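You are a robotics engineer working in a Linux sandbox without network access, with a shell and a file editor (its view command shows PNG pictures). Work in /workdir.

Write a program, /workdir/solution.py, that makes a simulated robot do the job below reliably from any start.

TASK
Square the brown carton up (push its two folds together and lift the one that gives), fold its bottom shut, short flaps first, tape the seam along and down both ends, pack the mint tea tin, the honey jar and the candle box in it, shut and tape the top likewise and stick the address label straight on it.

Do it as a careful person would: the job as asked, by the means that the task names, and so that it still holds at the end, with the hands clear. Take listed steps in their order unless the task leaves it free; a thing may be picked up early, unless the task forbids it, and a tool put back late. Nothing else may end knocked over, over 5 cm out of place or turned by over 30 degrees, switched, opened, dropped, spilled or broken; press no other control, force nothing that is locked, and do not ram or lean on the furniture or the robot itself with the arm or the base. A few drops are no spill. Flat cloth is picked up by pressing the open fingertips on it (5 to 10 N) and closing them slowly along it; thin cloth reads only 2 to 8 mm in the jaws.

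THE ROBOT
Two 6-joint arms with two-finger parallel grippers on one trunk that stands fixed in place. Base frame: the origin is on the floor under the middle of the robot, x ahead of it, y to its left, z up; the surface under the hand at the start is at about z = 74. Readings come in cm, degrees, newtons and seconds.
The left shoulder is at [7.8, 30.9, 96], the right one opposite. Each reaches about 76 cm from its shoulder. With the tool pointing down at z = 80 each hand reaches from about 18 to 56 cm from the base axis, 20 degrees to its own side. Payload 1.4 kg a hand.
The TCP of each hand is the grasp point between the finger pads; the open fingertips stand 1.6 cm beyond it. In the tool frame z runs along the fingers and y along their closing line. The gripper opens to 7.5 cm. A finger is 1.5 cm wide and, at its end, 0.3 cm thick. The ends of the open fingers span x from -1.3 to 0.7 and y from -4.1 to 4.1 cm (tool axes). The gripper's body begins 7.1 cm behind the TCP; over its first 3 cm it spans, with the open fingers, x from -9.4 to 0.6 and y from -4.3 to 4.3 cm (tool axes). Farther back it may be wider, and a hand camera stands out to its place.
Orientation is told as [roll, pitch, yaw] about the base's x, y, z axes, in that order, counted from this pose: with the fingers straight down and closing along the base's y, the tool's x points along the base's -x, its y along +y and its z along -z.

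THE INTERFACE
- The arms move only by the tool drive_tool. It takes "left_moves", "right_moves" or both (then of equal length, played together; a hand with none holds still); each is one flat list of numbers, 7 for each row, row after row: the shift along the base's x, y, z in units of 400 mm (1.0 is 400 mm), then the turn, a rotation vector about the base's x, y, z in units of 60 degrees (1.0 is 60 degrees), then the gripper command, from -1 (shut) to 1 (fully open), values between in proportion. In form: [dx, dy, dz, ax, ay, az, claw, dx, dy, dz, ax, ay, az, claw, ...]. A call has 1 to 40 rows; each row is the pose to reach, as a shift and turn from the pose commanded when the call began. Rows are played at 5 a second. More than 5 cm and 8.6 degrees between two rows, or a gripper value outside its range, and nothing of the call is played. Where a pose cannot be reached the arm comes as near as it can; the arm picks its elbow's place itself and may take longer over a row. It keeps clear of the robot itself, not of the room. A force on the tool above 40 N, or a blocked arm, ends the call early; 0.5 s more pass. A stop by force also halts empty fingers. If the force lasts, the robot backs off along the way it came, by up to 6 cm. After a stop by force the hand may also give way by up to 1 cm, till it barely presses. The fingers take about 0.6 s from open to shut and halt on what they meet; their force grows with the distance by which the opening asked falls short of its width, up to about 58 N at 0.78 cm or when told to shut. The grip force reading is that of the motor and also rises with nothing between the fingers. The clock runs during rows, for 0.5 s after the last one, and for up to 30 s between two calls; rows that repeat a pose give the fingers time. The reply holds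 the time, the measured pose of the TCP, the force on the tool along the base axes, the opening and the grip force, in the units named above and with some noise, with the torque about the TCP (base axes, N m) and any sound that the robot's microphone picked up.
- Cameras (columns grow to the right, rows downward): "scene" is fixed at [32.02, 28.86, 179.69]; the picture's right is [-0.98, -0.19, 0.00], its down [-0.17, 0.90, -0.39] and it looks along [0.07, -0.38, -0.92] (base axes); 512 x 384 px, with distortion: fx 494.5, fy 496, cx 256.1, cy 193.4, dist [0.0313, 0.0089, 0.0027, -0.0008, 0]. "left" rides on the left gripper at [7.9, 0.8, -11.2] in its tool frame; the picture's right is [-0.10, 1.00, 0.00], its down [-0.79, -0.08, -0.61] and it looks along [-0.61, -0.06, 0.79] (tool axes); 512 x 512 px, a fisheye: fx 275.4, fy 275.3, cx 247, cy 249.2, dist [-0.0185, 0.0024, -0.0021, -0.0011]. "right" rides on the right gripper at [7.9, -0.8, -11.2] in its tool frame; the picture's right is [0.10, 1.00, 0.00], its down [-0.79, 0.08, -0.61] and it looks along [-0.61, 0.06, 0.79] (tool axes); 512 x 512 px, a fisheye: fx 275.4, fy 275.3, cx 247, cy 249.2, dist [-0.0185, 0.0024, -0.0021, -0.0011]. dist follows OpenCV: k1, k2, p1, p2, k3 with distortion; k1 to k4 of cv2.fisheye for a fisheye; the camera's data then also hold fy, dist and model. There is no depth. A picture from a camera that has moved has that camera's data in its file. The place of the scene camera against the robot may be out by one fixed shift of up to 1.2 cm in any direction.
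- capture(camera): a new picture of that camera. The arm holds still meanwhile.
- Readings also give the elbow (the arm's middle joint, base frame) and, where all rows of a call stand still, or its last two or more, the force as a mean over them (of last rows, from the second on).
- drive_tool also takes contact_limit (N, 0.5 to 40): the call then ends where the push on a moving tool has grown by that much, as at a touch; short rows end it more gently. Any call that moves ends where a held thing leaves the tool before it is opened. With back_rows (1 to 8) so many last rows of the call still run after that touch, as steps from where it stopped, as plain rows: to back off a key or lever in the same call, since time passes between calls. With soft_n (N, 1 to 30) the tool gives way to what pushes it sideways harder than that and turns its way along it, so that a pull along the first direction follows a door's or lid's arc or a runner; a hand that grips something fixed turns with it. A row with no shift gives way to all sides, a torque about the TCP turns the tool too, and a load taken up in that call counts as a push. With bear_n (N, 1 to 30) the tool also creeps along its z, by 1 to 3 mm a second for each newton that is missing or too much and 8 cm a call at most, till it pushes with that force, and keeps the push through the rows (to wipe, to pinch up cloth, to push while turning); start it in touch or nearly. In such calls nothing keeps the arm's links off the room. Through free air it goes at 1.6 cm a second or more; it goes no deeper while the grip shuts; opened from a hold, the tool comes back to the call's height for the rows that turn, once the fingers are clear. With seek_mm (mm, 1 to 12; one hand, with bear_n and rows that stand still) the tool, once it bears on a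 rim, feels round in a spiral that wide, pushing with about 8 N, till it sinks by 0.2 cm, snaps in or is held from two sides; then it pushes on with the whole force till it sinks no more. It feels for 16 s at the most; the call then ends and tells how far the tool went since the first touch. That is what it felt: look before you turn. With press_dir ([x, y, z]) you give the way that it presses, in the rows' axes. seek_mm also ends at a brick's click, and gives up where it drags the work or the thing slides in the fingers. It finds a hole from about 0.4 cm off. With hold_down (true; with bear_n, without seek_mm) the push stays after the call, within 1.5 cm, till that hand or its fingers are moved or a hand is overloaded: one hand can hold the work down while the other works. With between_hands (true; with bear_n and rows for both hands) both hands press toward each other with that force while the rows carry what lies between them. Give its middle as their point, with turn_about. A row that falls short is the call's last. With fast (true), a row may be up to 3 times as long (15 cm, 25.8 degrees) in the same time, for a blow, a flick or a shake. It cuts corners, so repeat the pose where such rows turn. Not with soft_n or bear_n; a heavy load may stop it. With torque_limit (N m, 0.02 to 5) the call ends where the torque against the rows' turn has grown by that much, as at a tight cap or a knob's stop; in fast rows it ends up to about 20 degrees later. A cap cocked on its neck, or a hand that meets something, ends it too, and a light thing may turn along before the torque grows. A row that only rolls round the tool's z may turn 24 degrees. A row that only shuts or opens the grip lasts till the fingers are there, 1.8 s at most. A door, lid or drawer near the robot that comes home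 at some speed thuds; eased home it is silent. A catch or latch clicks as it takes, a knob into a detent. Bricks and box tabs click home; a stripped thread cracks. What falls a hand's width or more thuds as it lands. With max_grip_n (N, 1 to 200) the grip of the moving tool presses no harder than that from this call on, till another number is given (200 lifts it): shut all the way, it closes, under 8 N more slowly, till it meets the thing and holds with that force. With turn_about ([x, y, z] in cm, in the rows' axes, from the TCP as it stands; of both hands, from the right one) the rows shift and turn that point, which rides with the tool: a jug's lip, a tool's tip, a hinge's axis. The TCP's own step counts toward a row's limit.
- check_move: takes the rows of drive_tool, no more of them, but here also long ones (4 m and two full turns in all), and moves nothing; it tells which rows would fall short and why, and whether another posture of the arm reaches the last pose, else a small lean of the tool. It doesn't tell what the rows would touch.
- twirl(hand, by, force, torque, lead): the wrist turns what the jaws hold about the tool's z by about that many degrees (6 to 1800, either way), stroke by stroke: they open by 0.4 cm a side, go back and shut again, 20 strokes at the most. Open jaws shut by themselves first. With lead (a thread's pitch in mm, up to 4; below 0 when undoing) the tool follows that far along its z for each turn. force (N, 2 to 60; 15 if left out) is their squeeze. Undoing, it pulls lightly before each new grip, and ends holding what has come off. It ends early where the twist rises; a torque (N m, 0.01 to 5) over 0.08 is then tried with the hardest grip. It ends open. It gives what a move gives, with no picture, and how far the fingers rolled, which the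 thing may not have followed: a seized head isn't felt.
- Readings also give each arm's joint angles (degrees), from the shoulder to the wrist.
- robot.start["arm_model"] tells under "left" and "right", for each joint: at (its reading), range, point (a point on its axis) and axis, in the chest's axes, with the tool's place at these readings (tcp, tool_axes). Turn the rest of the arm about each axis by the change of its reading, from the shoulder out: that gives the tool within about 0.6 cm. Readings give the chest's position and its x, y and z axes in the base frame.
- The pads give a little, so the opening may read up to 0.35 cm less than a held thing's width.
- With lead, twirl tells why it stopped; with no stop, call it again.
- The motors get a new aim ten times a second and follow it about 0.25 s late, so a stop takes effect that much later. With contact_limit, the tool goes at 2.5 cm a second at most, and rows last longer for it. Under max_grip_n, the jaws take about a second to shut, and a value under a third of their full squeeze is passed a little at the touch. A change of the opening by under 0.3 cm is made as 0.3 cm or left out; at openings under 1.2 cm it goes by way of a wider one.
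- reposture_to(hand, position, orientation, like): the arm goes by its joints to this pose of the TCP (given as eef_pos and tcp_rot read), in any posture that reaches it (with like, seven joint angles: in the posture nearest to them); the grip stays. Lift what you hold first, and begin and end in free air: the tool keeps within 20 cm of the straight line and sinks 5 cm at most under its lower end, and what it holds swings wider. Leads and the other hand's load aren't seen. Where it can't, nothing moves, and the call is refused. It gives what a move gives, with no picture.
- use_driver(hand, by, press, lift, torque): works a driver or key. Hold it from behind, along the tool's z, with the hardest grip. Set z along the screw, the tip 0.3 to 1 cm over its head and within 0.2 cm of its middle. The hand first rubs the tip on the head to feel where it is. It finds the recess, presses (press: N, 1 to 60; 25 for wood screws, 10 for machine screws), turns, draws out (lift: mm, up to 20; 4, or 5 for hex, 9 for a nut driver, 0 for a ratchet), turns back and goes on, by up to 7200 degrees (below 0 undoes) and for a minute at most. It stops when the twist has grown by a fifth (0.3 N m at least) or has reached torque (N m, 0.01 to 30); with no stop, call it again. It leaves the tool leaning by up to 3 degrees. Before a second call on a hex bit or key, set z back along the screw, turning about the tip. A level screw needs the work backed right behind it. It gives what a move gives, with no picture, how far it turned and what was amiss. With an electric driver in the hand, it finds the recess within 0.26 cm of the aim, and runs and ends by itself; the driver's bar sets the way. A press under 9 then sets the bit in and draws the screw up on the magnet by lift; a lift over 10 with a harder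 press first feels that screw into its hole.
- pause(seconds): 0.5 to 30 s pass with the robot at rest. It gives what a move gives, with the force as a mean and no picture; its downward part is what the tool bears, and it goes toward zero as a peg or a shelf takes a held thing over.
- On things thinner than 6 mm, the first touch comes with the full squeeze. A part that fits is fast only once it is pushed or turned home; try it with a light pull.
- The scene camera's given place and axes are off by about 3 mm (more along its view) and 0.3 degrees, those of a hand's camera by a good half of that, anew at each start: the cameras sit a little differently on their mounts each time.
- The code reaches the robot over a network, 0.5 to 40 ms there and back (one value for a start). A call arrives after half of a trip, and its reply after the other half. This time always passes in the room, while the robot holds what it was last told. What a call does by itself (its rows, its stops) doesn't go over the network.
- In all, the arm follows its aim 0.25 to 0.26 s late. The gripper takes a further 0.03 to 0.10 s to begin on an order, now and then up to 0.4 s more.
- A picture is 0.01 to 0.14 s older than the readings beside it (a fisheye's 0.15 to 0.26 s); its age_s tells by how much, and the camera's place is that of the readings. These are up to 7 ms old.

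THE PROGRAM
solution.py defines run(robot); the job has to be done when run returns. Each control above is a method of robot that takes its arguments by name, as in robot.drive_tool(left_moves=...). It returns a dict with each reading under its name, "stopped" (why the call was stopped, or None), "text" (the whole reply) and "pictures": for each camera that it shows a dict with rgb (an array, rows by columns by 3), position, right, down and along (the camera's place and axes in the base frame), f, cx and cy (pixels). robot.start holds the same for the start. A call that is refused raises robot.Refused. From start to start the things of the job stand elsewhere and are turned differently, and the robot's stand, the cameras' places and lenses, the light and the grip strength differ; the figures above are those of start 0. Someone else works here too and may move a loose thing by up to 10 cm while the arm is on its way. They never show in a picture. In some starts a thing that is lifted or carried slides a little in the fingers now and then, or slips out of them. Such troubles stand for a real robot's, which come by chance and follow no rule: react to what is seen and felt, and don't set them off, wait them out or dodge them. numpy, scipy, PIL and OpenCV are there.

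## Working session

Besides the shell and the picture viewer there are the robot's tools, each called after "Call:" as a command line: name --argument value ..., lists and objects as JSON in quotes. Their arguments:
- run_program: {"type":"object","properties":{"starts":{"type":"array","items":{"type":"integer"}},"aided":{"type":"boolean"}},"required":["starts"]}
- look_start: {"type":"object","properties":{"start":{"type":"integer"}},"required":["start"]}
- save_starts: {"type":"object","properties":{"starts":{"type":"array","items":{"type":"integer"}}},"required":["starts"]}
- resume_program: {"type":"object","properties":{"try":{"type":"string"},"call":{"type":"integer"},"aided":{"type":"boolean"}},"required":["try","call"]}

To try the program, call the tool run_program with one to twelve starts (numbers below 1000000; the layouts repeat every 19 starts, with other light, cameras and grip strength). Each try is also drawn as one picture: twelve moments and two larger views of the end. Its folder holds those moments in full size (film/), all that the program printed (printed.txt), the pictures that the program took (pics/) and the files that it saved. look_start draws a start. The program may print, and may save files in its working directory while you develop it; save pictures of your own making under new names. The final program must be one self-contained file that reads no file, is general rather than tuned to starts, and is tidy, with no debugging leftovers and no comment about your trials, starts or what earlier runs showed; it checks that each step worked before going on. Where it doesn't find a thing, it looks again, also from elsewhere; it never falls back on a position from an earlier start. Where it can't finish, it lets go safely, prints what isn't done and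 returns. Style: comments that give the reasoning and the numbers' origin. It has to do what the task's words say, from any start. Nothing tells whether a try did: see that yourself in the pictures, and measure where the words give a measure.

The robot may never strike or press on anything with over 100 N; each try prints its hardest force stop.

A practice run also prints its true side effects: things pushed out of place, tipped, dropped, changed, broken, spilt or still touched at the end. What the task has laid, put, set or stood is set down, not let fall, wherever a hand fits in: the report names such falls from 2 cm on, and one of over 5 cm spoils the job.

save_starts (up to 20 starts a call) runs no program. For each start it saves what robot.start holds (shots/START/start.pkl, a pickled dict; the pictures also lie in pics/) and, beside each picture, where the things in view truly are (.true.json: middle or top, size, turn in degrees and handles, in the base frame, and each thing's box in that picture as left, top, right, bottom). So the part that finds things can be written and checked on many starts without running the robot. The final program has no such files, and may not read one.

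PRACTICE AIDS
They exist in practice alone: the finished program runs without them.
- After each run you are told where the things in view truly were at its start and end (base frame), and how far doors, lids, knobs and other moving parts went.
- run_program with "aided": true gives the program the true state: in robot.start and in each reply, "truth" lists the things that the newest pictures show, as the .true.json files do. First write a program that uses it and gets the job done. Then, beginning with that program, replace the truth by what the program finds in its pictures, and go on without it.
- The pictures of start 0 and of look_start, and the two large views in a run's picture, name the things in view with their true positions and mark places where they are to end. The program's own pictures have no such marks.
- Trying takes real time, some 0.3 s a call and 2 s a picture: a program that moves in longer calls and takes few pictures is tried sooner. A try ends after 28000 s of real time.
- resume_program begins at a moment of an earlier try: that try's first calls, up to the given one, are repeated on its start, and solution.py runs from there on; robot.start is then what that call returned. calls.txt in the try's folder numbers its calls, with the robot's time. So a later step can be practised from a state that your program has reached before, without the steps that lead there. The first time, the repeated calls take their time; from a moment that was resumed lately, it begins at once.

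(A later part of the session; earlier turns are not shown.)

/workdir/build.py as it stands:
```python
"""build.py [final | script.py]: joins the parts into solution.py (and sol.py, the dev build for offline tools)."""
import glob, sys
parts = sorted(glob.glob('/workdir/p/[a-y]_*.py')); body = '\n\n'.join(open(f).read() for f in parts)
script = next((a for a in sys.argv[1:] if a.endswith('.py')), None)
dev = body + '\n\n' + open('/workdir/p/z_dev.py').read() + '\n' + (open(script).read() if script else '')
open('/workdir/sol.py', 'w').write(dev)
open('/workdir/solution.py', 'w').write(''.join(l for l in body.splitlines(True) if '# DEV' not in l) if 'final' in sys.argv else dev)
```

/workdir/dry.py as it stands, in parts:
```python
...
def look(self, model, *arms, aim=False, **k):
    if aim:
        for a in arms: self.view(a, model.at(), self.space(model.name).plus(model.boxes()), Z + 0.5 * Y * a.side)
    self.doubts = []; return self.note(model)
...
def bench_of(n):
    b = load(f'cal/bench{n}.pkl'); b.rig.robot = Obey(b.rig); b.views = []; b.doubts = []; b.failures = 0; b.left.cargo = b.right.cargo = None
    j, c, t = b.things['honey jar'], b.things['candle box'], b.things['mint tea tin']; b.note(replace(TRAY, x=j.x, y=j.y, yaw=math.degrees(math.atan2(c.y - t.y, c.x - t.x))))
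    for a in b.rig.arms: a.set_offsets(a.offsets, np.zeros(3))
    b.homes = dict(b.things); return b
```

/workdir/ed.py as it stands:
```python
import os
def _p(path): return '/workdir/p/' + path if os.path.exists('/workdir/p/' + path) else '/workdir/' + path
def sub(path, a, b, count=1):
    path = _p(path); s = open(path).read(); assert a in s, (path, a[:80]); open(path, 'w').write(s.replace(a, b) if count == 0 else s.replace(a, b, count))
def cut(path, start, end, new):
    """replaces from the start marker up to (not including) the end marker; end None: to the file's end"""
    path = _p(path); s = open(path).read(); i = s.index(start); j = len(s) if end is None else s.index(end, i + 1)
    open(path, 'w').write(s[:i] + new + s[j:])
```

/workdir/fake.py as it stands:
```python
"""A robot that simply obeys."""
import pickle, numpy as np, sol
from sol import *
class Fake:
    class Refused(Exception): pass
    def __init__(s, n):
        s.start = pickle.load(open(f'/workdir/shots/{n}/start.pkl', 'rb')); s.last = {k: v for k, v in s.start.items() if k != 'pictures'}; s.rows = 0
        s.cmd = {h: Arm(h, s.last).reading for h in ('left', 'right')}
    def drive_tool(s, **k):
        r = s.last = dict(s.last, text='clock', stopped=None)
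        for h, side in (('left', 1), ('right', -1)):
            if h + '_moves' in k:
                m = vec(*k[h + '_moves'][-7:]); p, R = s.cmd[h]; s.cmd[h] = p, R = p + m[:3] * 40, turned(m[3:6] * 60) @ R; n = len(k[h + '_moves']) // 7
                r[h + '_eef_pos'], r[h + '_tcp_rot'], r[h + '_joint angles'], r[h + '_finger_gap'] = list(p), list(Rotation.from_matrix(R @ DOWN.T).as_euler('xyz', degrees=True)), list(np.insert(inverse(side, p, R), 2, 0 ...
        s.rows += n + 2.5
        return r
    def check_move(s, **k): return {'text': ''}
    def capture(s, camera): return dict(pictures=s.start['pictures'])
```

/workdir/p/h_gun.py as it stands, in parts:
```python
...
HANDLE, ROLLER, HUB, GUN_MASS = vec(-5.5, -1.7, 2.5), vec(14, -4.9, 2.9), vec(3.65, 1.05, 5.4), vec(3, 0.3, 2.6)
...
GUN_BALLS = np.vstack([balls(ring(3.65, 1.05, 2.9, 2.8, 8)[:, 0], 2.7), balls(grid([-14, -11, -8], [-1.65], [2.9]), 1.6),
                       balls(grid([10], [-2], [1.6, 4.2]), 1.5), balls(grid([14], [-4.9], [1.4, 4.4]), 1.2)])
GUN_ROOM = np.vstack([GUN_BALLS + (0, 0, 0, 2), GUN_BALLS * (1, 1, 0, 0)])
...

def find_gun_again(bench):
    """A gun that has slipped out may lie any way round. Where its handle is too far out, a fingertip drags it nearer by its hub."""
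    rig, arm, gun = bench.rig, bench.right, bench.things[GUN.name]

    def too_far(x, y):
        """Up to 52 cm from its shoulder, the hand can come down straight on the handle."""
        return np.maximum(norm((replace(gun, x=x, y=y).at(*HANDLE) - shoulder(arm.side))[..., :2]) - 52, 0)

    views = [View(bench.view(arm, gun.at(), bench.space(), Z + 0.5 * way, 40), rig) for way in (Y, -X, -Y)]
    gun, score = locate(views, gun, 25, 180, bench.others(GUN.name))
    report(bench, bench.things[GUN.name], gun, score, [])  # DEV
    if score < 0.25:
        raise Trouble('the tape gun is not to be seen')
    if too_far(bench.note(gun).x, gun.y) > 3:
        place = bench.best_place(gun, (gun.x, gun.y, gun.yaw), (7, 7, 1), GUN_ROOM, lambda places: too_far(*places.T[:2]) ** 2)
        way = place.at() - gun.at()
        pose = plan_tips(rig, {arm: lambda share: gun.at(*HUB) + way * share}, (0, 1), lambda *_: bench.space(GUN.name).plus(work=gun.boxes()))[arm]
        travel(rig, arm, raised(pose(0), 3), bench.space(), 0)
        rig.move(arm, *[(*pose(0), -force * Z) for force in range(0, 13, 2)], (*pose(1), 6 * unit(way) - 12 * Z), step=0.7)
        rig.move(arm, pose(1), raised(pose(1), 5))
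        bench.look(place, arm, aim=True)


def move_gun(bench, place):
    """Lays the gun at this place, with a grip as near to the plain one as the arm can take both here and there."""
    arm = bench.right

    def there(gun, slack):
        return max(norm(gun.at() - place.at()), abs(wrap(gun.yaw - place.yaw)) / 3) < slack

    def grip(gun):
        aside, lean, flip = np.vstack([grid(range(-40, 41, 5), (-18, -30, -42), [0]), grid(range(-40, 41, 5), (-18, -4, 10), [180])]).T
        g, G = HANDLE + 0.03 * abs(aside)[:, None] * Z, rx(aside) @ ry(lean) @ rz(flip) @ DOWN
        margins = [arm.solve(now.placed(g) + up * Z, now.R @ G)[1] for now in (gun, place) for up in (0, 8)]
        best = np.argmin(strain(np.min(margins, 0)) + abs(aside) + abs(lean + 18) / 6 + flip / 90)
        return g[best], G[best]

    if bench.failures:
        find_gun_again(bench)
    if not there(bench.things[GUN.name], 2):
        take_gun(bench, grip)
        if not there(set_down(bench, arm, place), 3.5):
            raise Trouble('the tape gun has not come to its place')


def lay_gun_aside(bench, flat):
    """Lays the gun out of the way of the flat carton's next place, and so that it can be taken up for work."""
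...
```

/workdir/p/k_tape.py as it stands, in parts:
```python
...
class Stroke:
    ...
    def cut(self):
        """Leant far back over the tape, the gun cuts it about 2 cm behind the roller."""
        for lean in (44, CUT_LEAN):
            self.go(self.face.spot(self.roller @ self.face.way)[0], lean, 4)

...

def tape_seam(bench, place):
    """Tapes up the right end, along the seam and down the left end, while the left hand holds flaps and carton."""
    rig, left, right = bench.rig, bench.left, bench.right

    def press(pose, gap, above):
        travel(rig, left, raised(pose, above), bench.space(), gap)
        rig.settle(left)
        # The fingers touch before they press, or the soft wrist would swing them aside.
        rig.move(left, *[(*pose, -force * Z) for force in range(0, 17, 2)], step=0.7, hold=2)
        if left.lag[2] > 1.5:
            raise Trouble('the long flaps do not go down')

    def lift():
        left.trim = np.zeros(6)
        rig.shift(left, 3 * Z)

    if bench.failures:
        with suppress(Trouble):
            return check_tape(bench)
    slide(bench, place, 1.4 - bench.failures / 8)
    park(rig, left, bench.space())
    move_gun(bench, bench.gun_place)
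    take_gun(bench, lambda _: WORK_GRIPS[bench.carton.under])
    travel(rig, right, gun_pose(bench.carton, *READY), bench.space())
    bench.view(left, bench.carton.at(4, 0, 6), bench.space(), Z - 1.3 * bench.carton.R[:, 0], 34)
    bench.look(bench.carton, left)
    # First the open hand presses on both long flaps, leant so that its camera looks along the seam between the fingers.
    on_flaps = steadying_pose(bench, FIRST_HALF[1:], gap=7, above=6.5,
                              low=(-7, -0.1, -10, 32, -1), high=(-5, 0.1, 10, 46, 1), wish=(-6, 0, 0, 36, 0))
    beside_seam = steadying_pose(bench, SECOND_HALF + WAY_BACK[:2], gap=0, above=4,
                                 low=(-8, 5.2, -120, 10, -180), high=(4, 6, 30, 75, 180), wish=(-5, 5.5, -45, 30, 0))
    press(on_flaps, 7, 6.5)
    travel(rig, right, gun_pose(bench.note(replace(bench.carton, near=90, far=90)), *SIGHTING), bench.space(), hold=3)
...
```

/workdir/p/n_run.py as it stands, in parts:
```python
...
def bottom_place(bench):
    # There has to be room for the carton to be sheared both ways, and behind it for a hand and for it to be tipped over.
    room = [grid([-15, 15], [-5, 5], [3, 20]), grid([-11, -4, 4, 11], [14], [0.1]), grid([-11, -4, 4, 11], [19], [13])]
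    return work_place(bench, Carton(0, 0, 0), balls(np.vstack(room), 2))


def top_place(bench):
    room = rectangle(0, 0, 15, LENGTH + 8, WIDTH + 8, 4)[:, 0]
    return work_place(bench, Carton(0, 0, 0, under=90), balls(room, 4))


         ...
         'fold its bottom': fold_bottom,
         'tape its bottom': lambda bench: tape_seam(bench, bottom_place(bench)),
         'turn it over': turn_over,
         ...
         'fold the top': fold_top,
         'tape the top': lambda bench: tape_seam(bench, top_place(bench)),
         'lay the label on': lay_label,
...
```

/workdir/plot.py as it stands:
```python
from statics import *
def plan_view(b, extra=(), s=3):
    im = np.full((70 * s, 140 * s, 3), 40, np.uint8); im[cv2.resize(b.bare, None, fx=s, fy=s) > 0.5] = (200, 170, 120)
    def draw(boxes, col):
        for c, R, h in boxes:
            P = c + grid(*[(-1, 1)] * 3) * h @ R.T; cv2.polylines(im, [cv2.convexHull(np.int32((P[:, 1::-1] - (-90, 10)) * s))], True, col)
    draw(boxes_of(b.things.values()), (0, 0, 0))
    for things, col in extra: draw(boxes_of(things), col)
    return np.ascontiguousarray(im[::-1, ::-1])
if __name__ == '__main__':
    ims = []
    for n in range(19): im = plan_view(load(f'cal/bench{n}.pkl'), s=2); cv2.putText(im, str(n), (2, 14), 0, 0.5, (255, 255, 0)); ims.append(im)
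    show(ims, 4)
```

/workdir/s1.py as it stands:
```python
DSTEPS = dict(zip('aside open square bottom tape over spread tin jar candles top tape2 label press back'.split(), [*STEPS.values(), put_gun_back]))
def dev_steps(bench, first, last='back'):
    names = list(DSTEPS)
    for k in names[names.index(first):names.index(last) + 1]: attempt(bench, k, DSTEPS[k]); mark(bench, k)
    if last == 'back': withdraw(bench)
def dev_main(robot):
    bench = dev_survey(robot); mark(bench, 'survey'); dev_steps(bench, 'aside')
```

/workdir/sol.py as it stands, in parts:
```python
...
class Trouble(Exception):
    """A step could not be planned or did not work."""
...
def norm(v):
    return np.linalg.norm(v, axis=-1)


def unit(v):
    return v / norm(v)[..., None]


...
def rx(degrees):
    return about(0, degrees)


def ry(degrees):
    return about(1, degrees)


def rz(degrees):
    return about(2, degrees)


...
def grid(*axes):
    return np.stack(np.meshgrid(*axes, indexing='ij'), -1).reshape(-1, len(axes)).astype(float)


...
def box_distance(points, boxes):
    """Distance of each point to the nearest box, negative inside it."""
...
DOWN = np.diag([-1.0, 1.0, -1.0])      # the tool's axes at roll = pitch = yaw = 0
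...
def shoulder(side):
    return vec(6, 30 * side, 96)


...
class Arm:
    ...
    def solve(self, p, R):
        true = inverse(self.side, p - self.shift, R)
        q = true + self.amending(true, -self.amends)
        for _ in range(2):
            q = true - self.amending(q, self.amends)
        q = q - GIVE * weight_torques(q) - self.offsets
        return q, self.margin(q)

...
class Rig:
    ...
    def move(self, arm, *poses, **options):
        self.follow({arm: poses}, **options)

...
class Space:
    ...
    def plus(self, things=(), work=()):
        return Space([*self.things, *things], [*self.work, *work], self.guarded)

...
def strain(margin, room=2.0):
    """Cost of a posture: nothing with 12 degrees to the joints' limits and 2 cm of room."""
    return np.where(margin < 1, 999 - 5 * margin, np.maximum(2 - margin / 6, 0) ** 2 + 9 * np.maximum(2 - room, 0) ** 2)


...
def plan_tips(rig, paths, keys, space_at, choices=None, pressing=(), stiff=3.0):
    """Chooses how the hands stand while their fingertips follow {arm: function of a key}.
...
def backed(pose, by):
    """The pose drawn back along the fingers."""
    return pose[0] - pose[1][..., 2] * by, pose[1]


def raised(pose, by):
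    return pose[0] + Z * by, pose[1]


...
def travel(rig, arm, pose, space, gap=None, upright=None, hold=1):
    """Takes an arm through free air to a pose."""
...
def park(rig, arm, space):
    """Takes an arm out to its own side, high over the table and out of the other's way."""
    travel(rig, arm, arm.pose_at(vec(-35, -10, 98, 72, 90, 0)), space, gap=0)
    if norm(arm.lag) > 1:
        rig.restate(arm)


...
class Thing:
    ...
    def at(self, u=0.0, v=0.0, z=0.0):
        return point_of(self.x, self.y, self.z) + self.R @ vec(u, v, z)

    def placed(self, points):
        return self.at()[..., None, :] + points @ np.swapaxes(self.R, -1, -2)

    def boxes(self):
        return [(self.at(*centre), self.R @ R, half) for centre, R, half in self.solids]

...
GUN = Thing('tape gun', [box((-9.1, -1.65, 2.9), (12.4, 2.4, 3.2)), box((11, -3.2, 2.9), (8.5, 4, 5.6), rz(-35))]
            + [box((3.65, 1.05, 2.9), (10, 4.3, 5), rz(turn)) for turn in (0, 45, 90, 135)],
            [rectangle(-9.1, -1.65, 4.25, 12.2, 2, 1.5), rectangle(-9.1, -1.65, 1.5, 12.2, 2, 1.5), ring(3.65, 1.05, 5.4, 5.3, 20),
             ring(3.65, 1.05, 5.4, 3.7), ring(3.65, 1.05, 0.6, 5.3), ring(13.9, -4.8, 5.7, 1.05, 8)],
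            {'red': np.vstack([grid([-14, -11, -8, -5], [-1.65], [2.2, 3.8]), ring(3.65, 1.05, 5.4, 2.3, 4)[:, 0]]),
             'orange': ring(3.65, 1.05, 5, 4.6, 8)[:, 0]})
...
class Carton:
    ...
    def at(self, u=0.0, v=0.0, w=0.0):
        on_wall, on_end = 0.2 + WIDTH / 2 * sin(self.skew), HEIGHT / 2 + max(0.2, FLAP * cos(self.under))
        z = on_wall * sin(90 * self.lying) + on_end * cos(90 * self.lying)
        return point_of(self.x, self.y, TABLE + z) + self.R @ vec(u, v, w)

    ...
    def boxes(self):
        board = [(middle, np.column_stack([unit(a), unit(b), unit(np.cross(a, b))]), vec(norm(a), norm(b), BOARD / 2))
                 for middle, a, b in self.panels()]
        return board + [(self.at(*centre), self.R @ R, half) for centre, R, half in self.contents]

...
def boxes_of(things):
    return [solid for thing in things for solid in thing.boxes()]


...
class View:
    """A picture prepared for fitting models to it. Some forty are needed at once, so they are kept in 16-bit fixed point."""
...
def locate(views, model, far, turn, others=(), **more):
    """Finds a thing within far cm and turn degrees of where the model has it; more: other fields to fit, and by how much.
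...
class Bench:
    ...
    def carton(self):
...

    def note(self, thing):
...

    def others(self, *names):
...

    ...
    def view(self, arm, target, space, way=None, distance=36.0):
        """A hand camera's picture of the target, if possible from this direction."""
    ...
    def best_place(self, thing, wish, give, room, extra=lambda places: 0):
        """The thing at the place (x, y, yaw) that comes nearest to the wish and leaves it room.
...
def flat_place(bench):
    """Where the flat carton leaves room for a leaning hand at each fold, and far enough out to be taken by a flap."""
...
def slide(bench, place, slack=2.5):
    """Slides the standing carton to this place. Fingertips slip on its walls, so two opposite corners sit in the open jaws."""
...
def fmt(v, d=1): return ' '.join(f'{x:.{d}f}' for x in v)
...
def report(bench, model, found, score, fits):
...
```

View /workdir/runs/147_start4019/film.png

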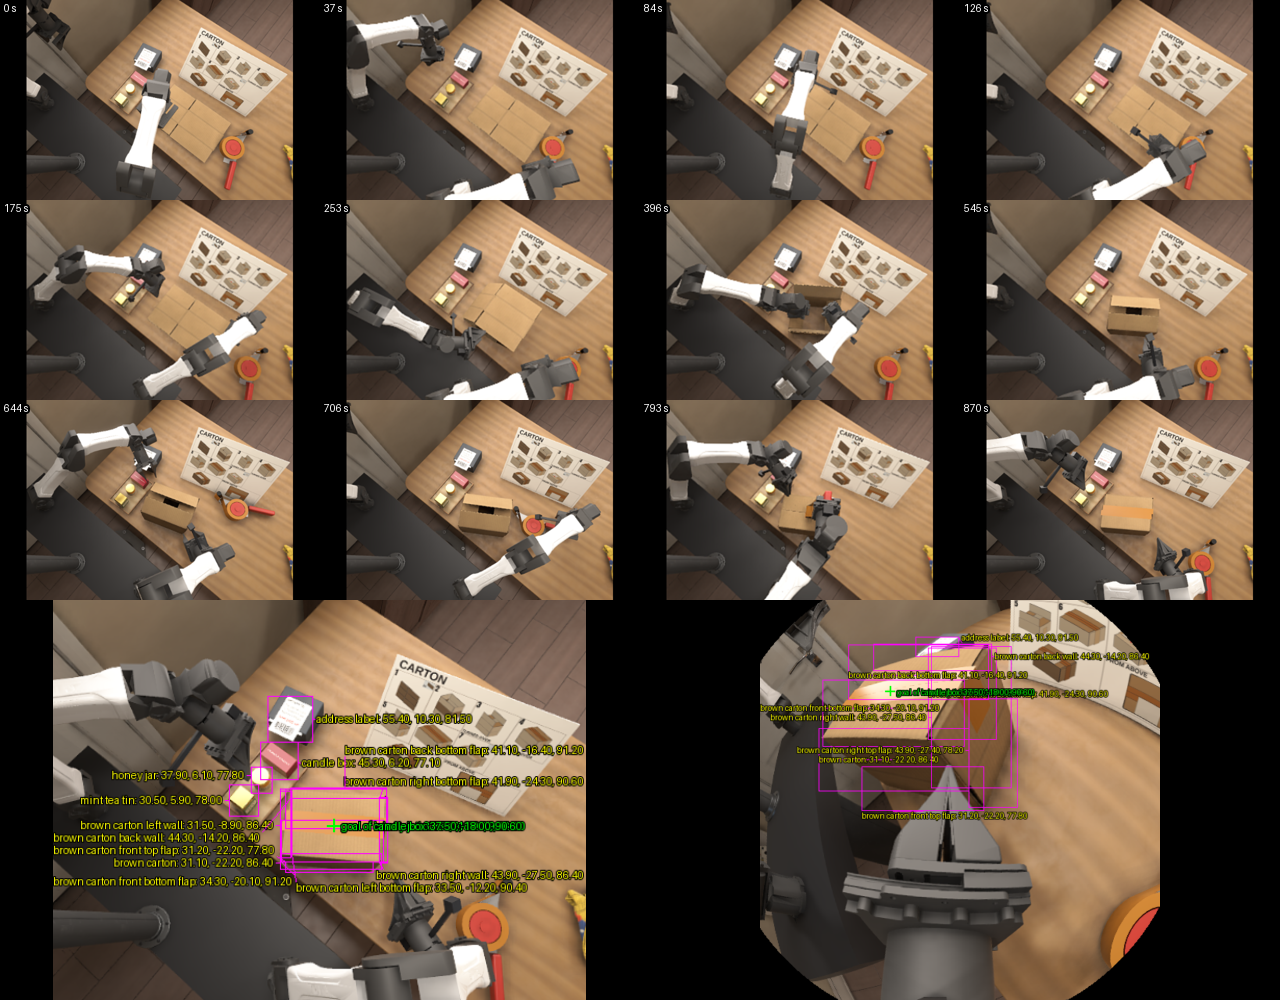

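```bash
cd /workdir && cat > /tmp/e.py <<'E'
import sys; sys.path.insert(0,'/workdir')
from ed import *
cut('h_gun.py', 'def find_gun_again(bench):', 'def move_gun', '''def find_gun_again(bench):
    """A gun that has slipped out of the fingers may lie any way round."""
    gun = bench.things[GUN.name]
    views = [View(bench.view(bench.right, gun.at(), bench.space(), Z + 0.5 * way, 40), bench.rig) for way in (Y, -X, -Y)]
    found, score = locate(views, gun, 22 + 3 * bench.failures, 180, bench.others(GUN.name))
    report(bench, gun, found, score, [])  # DEV
    if score < 0.2:
        raise Trouble('the tape gun is not to be seen')
    bench.look(found, bench.right, aim=True)


def drag_gun_free(bench):
    """Where the gun's handle lies too far out or too close to something, a fingertip on its hub drags it to a better place."""
    rig, arm, gun = bench.rig, bench.right, bench.things[GUN.name]

    def too_far(places):
        """Up to 52 cm from its shoulder the hand can come straight down."""
        return np.maximum(norm(places[:, :2] + (gun.R @ HANDLE - shoulder(arm.side))[:2]) - 52, 0) ** 2

    room = np.vstack([GUN_ROOM, (*HANDLE + 10 * Z, 9)])
    place = bench.best_place(gun, (gun.x, gun.y, gun.yaw), (6, 6, 1), room, too_far)
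    way = place.at() - gun.at()
    if norm(way) > 4:
        space = bench.space(GUN.name).plus(work=gun.boxes())
        pose = plan_tips(rig, {arm: lambda share: gun.at(*HUB) + way * share}, (0, 1), lambda arm, key: space)[arm]
        travel(rig, arm, raised(pose(0), 3), bench.space(), 0)
        rig.move(arm, *[(*pose(0), -force * Z) for force in range(0, 13, 2)], (*pose(1), 6 * unit(way) - 12 * Z), step=0.7)
        rig.move(arm, pose(1), raised(pose(1), 5))
        bench.look(place, arm, aim=True)


''')
sub('h_gun.py', '''        find_gun_again(bench)
    if not there(bench.things[GUN.name], 2):
''', '''        find_gun_again(bench)
    if not there(bench.things[GUN.name], 2):
        if bench.failures:
            drag_gun_free(bench)
''')
sub('k_tape.py', '''def tape_seam(bench, place):
    """Tapes up the right end, along the seam and down the left end, while the left hand holds flaps and carton."""
''', '''def tape_seam(bench, place):
    """Tapes up the right end, along the seam and down the left end, while the left hand holds flaps and carton at place(bench)."""
''')
sub('k_tape.py', '''    slide(bench, place, 1.4 - bench.failures / 8)
    park(rig, left, bench.space())
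    move_gun(bench, bench.gun_place)
''', '''        park(rig, left, bench.space())
        move_gun(bench, bench.gun_place)
    slide(bench, place(bench), 1.4 - bench.failures / 8)
    park(rig, left, bench.space())
''')
sub('n_run.py', 'tape_seam(bench, bottom_place(bench))', 'tape_seam(bench, bottom_place)')
sub('n_run.py', 'tape_seam(bench, top_place(bench))', 'tape_seam(bench, top_place)')
E
python3 /tmp/e.py; sed -n '/    if bench.failures:/,/take_gun/p' p/k_tape.py; python3 build.py s1.py; cat > /tmp/q.py <<'E'
import sys; sys.path.insert(0,'/workdir')
from dry import *
import traceback
sol.find_gun_again = lambda b: None
rng=np.random.default_rng(int(sys.argv[1]))
for n in range(int(sys.argv[1]),19,2):
  for case in ('home','fall','fall'):
    b = bench_of(n); out=io.StringIO(); res='ok'
    with contextlib.redirect_stdout(out):
        try:
            if case=='fall':
                lay_gun_aside(b, flat_place(b)); c=b.note(replace(bottom_place(b),near=53,far=53,left=90,right=90))
                for a in b.rig.arms: park(b.rig,a,b.space())
                for _ in range(100):
                    x,y,_=c.at(rng.uniform(14,34),rng.uniform(-16,16)); g=replace(GUN,x=x,y=y,yaw=rng.uniform(-180,180))
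                    if (box_distance(g.placed(GUN_BALLS[:,:3]), boxes_of(b.others(GUN.name)))-GUN_BALLS[:,3]).min()>0: break
                b.note(g); out.truncate(0); b.failures=1; move_gun(b,b.gun_place)
            else:
                g=b.things[GUN.name]; b.failures=1; lay_gun_aside(b, flat_place(b))
        except Trouble as e: res='!! %s %s'%(e,[f.name for f in traceback.extract_tb(e.__traceback__)][2:5])
    L=out.getvalue().replace('\0','').splitlines()
    print(n,case,fmt((g.x,g.y,g.yaw),0),[l for l in L if 'place tape' in l][-1][16:],*[l[7:22] for l in L if 'tips' in l],res,flush=True)
E
(python3 /tmp/q.py 0 > a.txt 2>&1 &  python3 /tmp/q.py 1 > b.txt 2>&1; wait); cat a.txt b.txt
```

```text
    if bench.failures:
        with suppress(Trouble):
            return check_tape(bench)
        park(rig, left, bench.space())
        move_gun(bench, bench.gun_place)
    slide(bench, place(bench), 1.4 - bench.failures / 8)
    park(rig, left, bench.space())
    take_gun(bench, lambda _: WORK_GRIPS[bench.carton.under])
0 home 45 -52 -6  45.0 -52.3 -5.7 cost 0.0 ok
0 fall 47 -47 -165  46.8 -47.5 -165.3 cost 0.0 ok
0 fall 43 -55 83  42.9 -55.3 82.7 cost 0.0 ok
2 home 36 -53 13  35.2 -52.6 12.7 cost 0.0 ok
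2 fall 51 -44 179  50.5 -44.8 179.0 cost 0.0 !! the right arm cannot reach [ 56. -43.  84.] ['take_gun', 'pick_up', 'approach']
2 fall 63 -45 54  55.5 -46.5 54.3 cost 1.7 right cost 1 [[ ok
4 home 45 -60 12  44.1 -60.0 12.2 cost 0.0 ok
4 fall 51 -47 -131  51.0 -46.6 -131.4 cost 0.0 ok
4 fall 55 -45 -68  55.1 -45.4 -68.3 cost 0.0 ok
6 home 43 -62 5  43.3 -62.1 5.2 cost 0.0 ok
6 fall 48 -45 -39  47.8 -45.7 -39.1 cost 0.0 ok
6 fall 49 -52 44  48.4 -52.5 44.3 cost 0.0 ok
8 home 32 -55 7  32.4 -56.1 7.0 cost 0.0 ok
8 fall 37 -46 -18  37.0 -46.6 -17.9 cost 0.0 ok
8 fall 44 -53 -161  44.3 -52.8 -161.3 cost 0.0 ok
10 home 43 -55 19  42.5 -55.9 18.8 cost 0.0 ok
10 fall 42 -45 -147  42.5 -44.9 -147.4 cost 0.0 ok
10 fall 47 -46 62  47.0 -46.0 62.0 cost 0.0 ok
12 home 38 -43 23  37.9 -42.6 22.9 cost 0.0 ok
12 fall 60 -28 -49  63.9 -32.6 -48.3 cost 2.0 right cost 0 [[ ok
12 fall 55 -49 93  51.1 -46.3 92.7 cost 0.8 right cost 0 [[ ok
14 home 32 -61 -20  32.3 -60.7 -20.3 cost 0.0 ok
14 fall 45 -57 82  43.7 -56.7 82.3 cost 0.1 ok
14 fall 65 -39 -84  52.9 -54.7 -84.4 cost 10.7 right cost 77 [ !! there is no room for the right arm ['drag_gun_free', 'travel', 'find_path']
16 home 35 -50 1  35.5 -49.8 1.1 cost 0.0 ok
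16 fall 55 -45 154  48.6 -48.8 154.6 cost 1.7 right cost 0 [[ !! the right arm cannot reach [ 54. -50.  84.] ['take_gun', 'pick_up', 'approach']
16 fall 46 -46 -93  47.7 -47.9 -93.0 cost 0.2 ok
18 home 40 -49 1  40.0 -49.4 1.2 cost 0.0 ok
18 fall 48 -54 -135  48.5 -59.2 -135.2 cost 0.8 right cost 0 [[ ok
18 fall 56 -47 -76  56.1 -47.6 -76.1 cost 0.0 ok
1 home 36 -58 -17  35.2 -57.6 -16.6 cost 0.0 ok
1 fall 48 -55 -28  48.2 -55.3 -27.6 cost 0.0 ok
1 fall 38 -50 -35  38.2 -49.7 -34.9 cost 0.0 ok
3 home 41 -56 2  40.7 -55.8 1.8 cost 0.0 ok
3 fall 40 -43 169  39.6 -43.3 169.1 cost 0.0 ok
3 fall 41 -48 44  41.0 -48.2 44.5 cost 0.0 ok
5 home 44 -54 1  44.1 -53.9 1.4 cost 0.0 ok
5 fall 58 -43 150  48.4 -48.7 150.1 cost 3.1 right cost 1 [[ !! the right arm cannot reach [ 54. -50.  85.] ['take_gun', 'pick_up', 'approach']
5 fall 52 -41 91  51.4 -40.8 91.0 cost 0.0 ok
7 home 32 -60 10  32.0 -59.9 10.4 cost 0.0 ok
7 fall 45 -54 109  45.6 -53.7 108.9 cost 0.0 ok
7 fall 36 -46 128  35.2 -46.2 127.8 cost 0.0 ok
9 home 34 -64 -1  34.3 -64.5 -0.9 cost 0.0 ok
9 fall 63 -45 -10  59.3 -50.2 -10.2 cost 1.3 right cost 1 [[ ok
9 fall 33 -49 52  32.7 -48.6 52.5 cost 0.0 ok
11 home 35 -47 18  35.0 -47.4 17.9 cost 0.0 ok
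11 fall 61 -45 -79  60.0 -44.1 -78.5 cost 0.0 ok
11 fall 44 -60 -6  46.0 -55.0 -6.3 cost 0.8 right cost 0 [[ ok
13 home 38 -58 -16  37.6 -58.0 -15.5 cost 0.0 ok
13 fall 56 -32 -104  56.2 -39.2 -104.0 cost 1.5 right cost 0 [[ ok
13 fall 43 -54 117  43.2 -54.1 117.2 cost 0.0 ok
15 home 44 -57 -5  43.3 -57.1 -5.0 cost 0.0 ok
15 fall 44 -39 -66  40.7 -49.3 -66.1 cost 3.3 right cost 1 [[ ok
15 fall 45 -51 -37  45.1 -51.7 -37.3 cost 0.0 ok
17 home 49 -51 -0  49.4 -52.2 -0.4 cost 0.1 ok
17 fall 42 -38 -28  42.8 -45.0 -28.3 cost 1.7 right cost 0 [[ ok
17 fall 53 -32 -43  58.9 -42.6 -42.8 cost 4.0 right cost 1 [[ ok
```

```bash
cd /workdir && cat > /tmp/q2.py <<'E'
import sys; sys.path.insert(0,'/workdir')
from dry import *
for n in (2,5,16,9):
    b = bench_of(n); arm=b.right
    with contextlib.redirect_stdout(io.StringIO()): lay_gun_aside(b, flat_place(b))
    place=b.gun_place
    aside, lean, flip = np.vstack([grid(range(-40, 41, 5), (-18, -30, -42), [0]), grid(range(-40, 41, 5), (-18, -4, 10), [180])]).T
    g, G = HANDLE + 0.03 * abs(aside)[:, None] * Z, rx(aside) @ ry(lean) @ rz(flip) @ DOWN
    for d in (40,44,47,50,53):
        row=[]
        for yaw in range(-180,180,20):
            x,y,_=shoulder(-1)+rz(-22)@X*d-rz(yaw)@HANDLE; gun=replace(GUN,x=x,y=y,yaw=yaw)
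            margins = [arm.solve(now.placed(g) + up * Z, now.R @ G)[1] for now in (gun, place) for up in (0, 8)]
            row.append((strain(np.min(margins, 0)) + abs(aside) + abs(lean + 18) / 6 + flip / 90).min())
        print(n,d,' '.join('%4.0f'%v for v in row))
E
python3 /tmp/q2.py
```

```text
2 40    4    4    2    0    0    0    0    0    0    0    0    0    0    0    2    4    4    4
2 44    4    4    4    0    0    0    0    0    0    0    0    0    0    0    4    4    4    5
2 47    7    7    4    0    0    0    0    0    0    0    0    0    0    0    5    7    7    7
2 50    7    7    7    1    0    0    0    0    0    0    0    0    0    2    7    7    7    7
2 53 1102 1057 1015 1008    5    2    1    0    0    0    1    2    6   10   17   18   29 1102
5 40    6    6    2    0    0    0    0    0    0    0    0    0    0    0    2    6    6    6
5 44    6    6    6    0    0    0    0    0    0    0    0    0    0    0    6    6    6    6
5 47   20   11    6    0    0    0    0    0    0    0    0    0    0    0    6   17   20   20
5 50   20   20   15    5    0    0    0    0    0    0    0    0    0    5   17   27 1013   20
5 53 1037   20   20   10    7    2    2    1    0    1    2    2    8   10   27   42 1053 1148
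16 40    4    4    2    0    0    0    0    0    0    0    0    0    0    0    2    4    4    4
16 44    4    4    4    0    0    0    0    0    0    0    0    0    0    0    4    4    5    5
16 47    7    7    4    0    0    0    0    0    0    0    0    0    0    0    5    7    7    7
16 50    7    7    7    1    0    0    0    0    0    0    0    0    0    2    7    7    7    7
16 53 1019   17   17   10    5    2    1    0    0    0    1    2    6   10   17   18   30 1146
9 40    4    4    2    0    0    0    0    0    0    0    0    0    0    0    2    4    4    4
9 44    4    4    4    0    0    0    0    0    0    0    0    0    0    0    4    4    4    5
9 47    7    7    4    0    0    0    0    0    0    0    0    0    0    0    5    7    7    7
9 50    7    7    7    1    0    0    0    0    0    0    0    0    0    2    7    7    7    7
9 53 1021   17   17   10    5    2    1    0    0    0    1    2    6   11   18   18   29 1102
```

```bash
cd /workdir && cat > /tmp/e.py <<'E'
import sys; sys.path.insert(0,'/workdir')
from ed import *
sub('h_gun.py', '''        """Up to 52 cm from its shoulder the hand can come straight down."""
        return np.maximum(norm(places[:, :2] + (gun.R @ HANDLE - shoulder(arm.side))[:2]) - 52, 0) ** 2
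''', '''        """With the handle's middle up to 48 cm from the shoulder, the wrist has the range to take it any way round."""
        return np.maximum(norm(places[:, :2] + (gun.R @ gun.middle - shoulder(arm.side))[:2]) - 48, 0) ** 2
''')
E
python3 /tmp/e.py; python3 build.py s1.py; sed -i "s/('home','fall','fall')/('fall','fall','fall','home')/" /tmp/q.py; (python3 /tmp/q.py 0 > a.txt 2>&1 &  python3 /tmp/q.py 1 > b.txt 2>&1; wait); cat a.txt b.txt | grep -c ok; cat a.txt b.txt | grep -c "right cost";  cat a.txt b.txt | grep "!!\|home.*right cost"; (python3 t2.py 8 > a.txt 2>&1 & python3 t2.py 17 > b.txt 2>&1; wait); cat a.txt b.txt
```

```text
73
28
14 fall 63 -43 60  39.2 -46.9 60.5 cost 15.8 right cost 105  !! there is no room for the right arm ['drag_gun_free', 'travel', 'find_path']
1 fall 60 -49 15  53.3 -55.0 14.6 cost 2.4 right cost 8 [[ !! the right arm cannot reach [ 62. -47.  84.] ['drag_gun_free', 'travel']
9 fall 63 -44 58  46.3 -53.7 57.7 cost 11.5 right cost 42 [ !! there is no room for the right arm ['drag_gun_free', 'travel', 'find_path']
8 72s  @38,-29,-90(1) @42,-63,24(12) asid| @39,-29,-90(1) 22/10 open| @35,-23,-57(4) 13 12 1 13 1 squa| @35,-22,-57(4) @35,-22,-57(4) 7 2/2 bott| @35,-23,-57(4) 0 0 tape| @35,-22,-57(4) 0 @35,-15,-55(3) 3 over| @35,-15,-55(3) 0/4 spre| @35,-15,-54(3) @37,-22,-55(0) 1 2 1 3 1 tin| @35,-15,-54(3) @37,-22,-56(0) 16 3 12 3 3 jar| @35,-15,-54(3) @37,-22,-55(0) 116 90 108 7 9063 8 cand| @35,-15,-54(3) @37,-22,-56(0) 3/4 top| @38,-19,-57(3) 2 0 0 2 tape| 2054 labe| 0 pres| back|
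17 68s  @44,-24,-80(1) @48,-58,24(0) asid| @44,-24,-80(1)   !! RETRY the right arm cannot reach [ 57. -44.  82.] ['open_carton', 'approach', 'bring', 'travel'] @44,-24,-81(1) 13/4 open| @40,-21,-55(4) 14 13 1 14 1 squa| @39,-21,-56(4) @40,-20,-55(4) 8 3/2 bott| @40,-21,-55(4) 0 0 tape| @40,-20,-55(4) 1 @37,-13,-55(6) 3 over| @38,-13,-56(6) 1/3 spre| @38,-13,-56(6) @37,-22,-56(6) 1 5 1 8 1 tin| @37,-13,-56(6) @37,-21,-55(6) 9 12 9 8 9 jar| @38,-13,-56(6) @38,-21,-55(6) 16 19 25 8 13 cand| @37,-13,-55(6) @38,-22,-56(6) 3/5 top| @38,-18,-56(17) 0 0 0 1 tape| 9 labe| 0 pres| back|
```

```bash
cd /workdir && cat > /tmp/e.py <<'E'
import sys; sys.path.insert(0,'/workdir')
from ed import *
sub('h_gun.py', 'travel(rig, arm, raised(pose(0), 3), bench.space(), 0)', 'travel(rig, arm, backed(pose(0), 3), bench.space(), 0)')
E
python3 /tmp/e.py; python3 build.py s1.py; (python3 t2.py open 17 17 17 17 17 17 17 17 0 2 4 6 10 12 14 16 18 > a.txt 2>&1 & python3 t2.py open 17 17 17 17 17 1 3 5 7 9 11 13 15 16 16 18 18 > b.txt 2>&1; wait); cat a.txt b.txt | sed 's/@[^ ]* //g' | cut -c1-250; grep -n RANDOM p/a_base.py
```

```text
17 1s  asid|   !! RETRY the right arm cannot reach [ 57. -44.  82.] ['open_carton', 'approach', 'bring', 'travel'] 13/4 open|
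17 1s  asid| 13/4 open|
17 1s  asid| 13/4 open|
17 1s  asid| 12/3 open|
17 1s  asid| 12/7 open|
17 1s  asid| 12/3 open|
17 1s  asid| 13/6 open|
17 1s  asid| 13/4 open|
0 1s  asid| 12/2 open|
2 1s  asid| 14/16 open|
4 1s  asid| 14/4 open|
6 1s  asid| 12/10 open|
10 1s  asid| 11/4 open|
12 1s  asid| 13/23 open|
14 1s  asid| 14/7 open|
16 1s  asid| 12/3 open|
18 1s  asid| 13/8 open|
17 1s  asid|   !! RETRY the right arm cannot reach [ 57. -44.  82.] ['open_carton', 'approach', 'bring', 'travel'] 13/4 open|
17 1s  asid| 13/4 open|
17 1s  asid| 13/4 open|
17 1s  asid| 12/3 open|
17 1s  asid| 12/7 open|
1 1s  asid| 41/8 open|
3 1s  asid| 11/4 open|
5 1s  asid| 10/1 open|
7 1s  asid| 18/12 open|
9 1s  asid| 17/11 open|
11 1s  asid| 15/3 open|
13 1s  asid| 15/6 open|
15 1s  asid| 12/5 open|
16 1s  asid| 12/3 open|
16 1s  asid| 12/3 open|
18 1s  asid| 13/8 open|
18 1s  asid| 13/7 open|
36:RANDOM = np.random.default_rng(0)      # shared by all searches, so that a second attempt finds other postures
150:    x = RANDOM.uniform(low, high, (tries, len(low)))
155:        new = np.clip(x[RANDOM.choice(best, 240)] + RANDOM.normal(0, spread, (240, len(low))), low, high)
```

```bash
cd /workdir && python3 build.py final && python3 lint.py | cut -c1-600 && cp solution.py final_149.py && grep -c DEV solution.py; df -h . | tail -1; free -m | head -2
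```

```text
unused globals []
2891 lines 144749 bytes; >120: 133 >140: 0 >150: 0 139
[(2851, "print(f'An attempt to find all things failed: {trouble}.')"), (2868, "print(f'An attempt to {name} failed: {trouble}.')"), (2879, "print(f'Nothing is done: {trouble}.')"), (2887, 'print(f\'Not done: {", ".join(list(steps)[number:])}. Reason:')]
0
/dev/vda        252G   11G   72G  13% /
               total        used        free      shared  buff/cache   available
Mem:            3984         412        3556          13         277        3571
```

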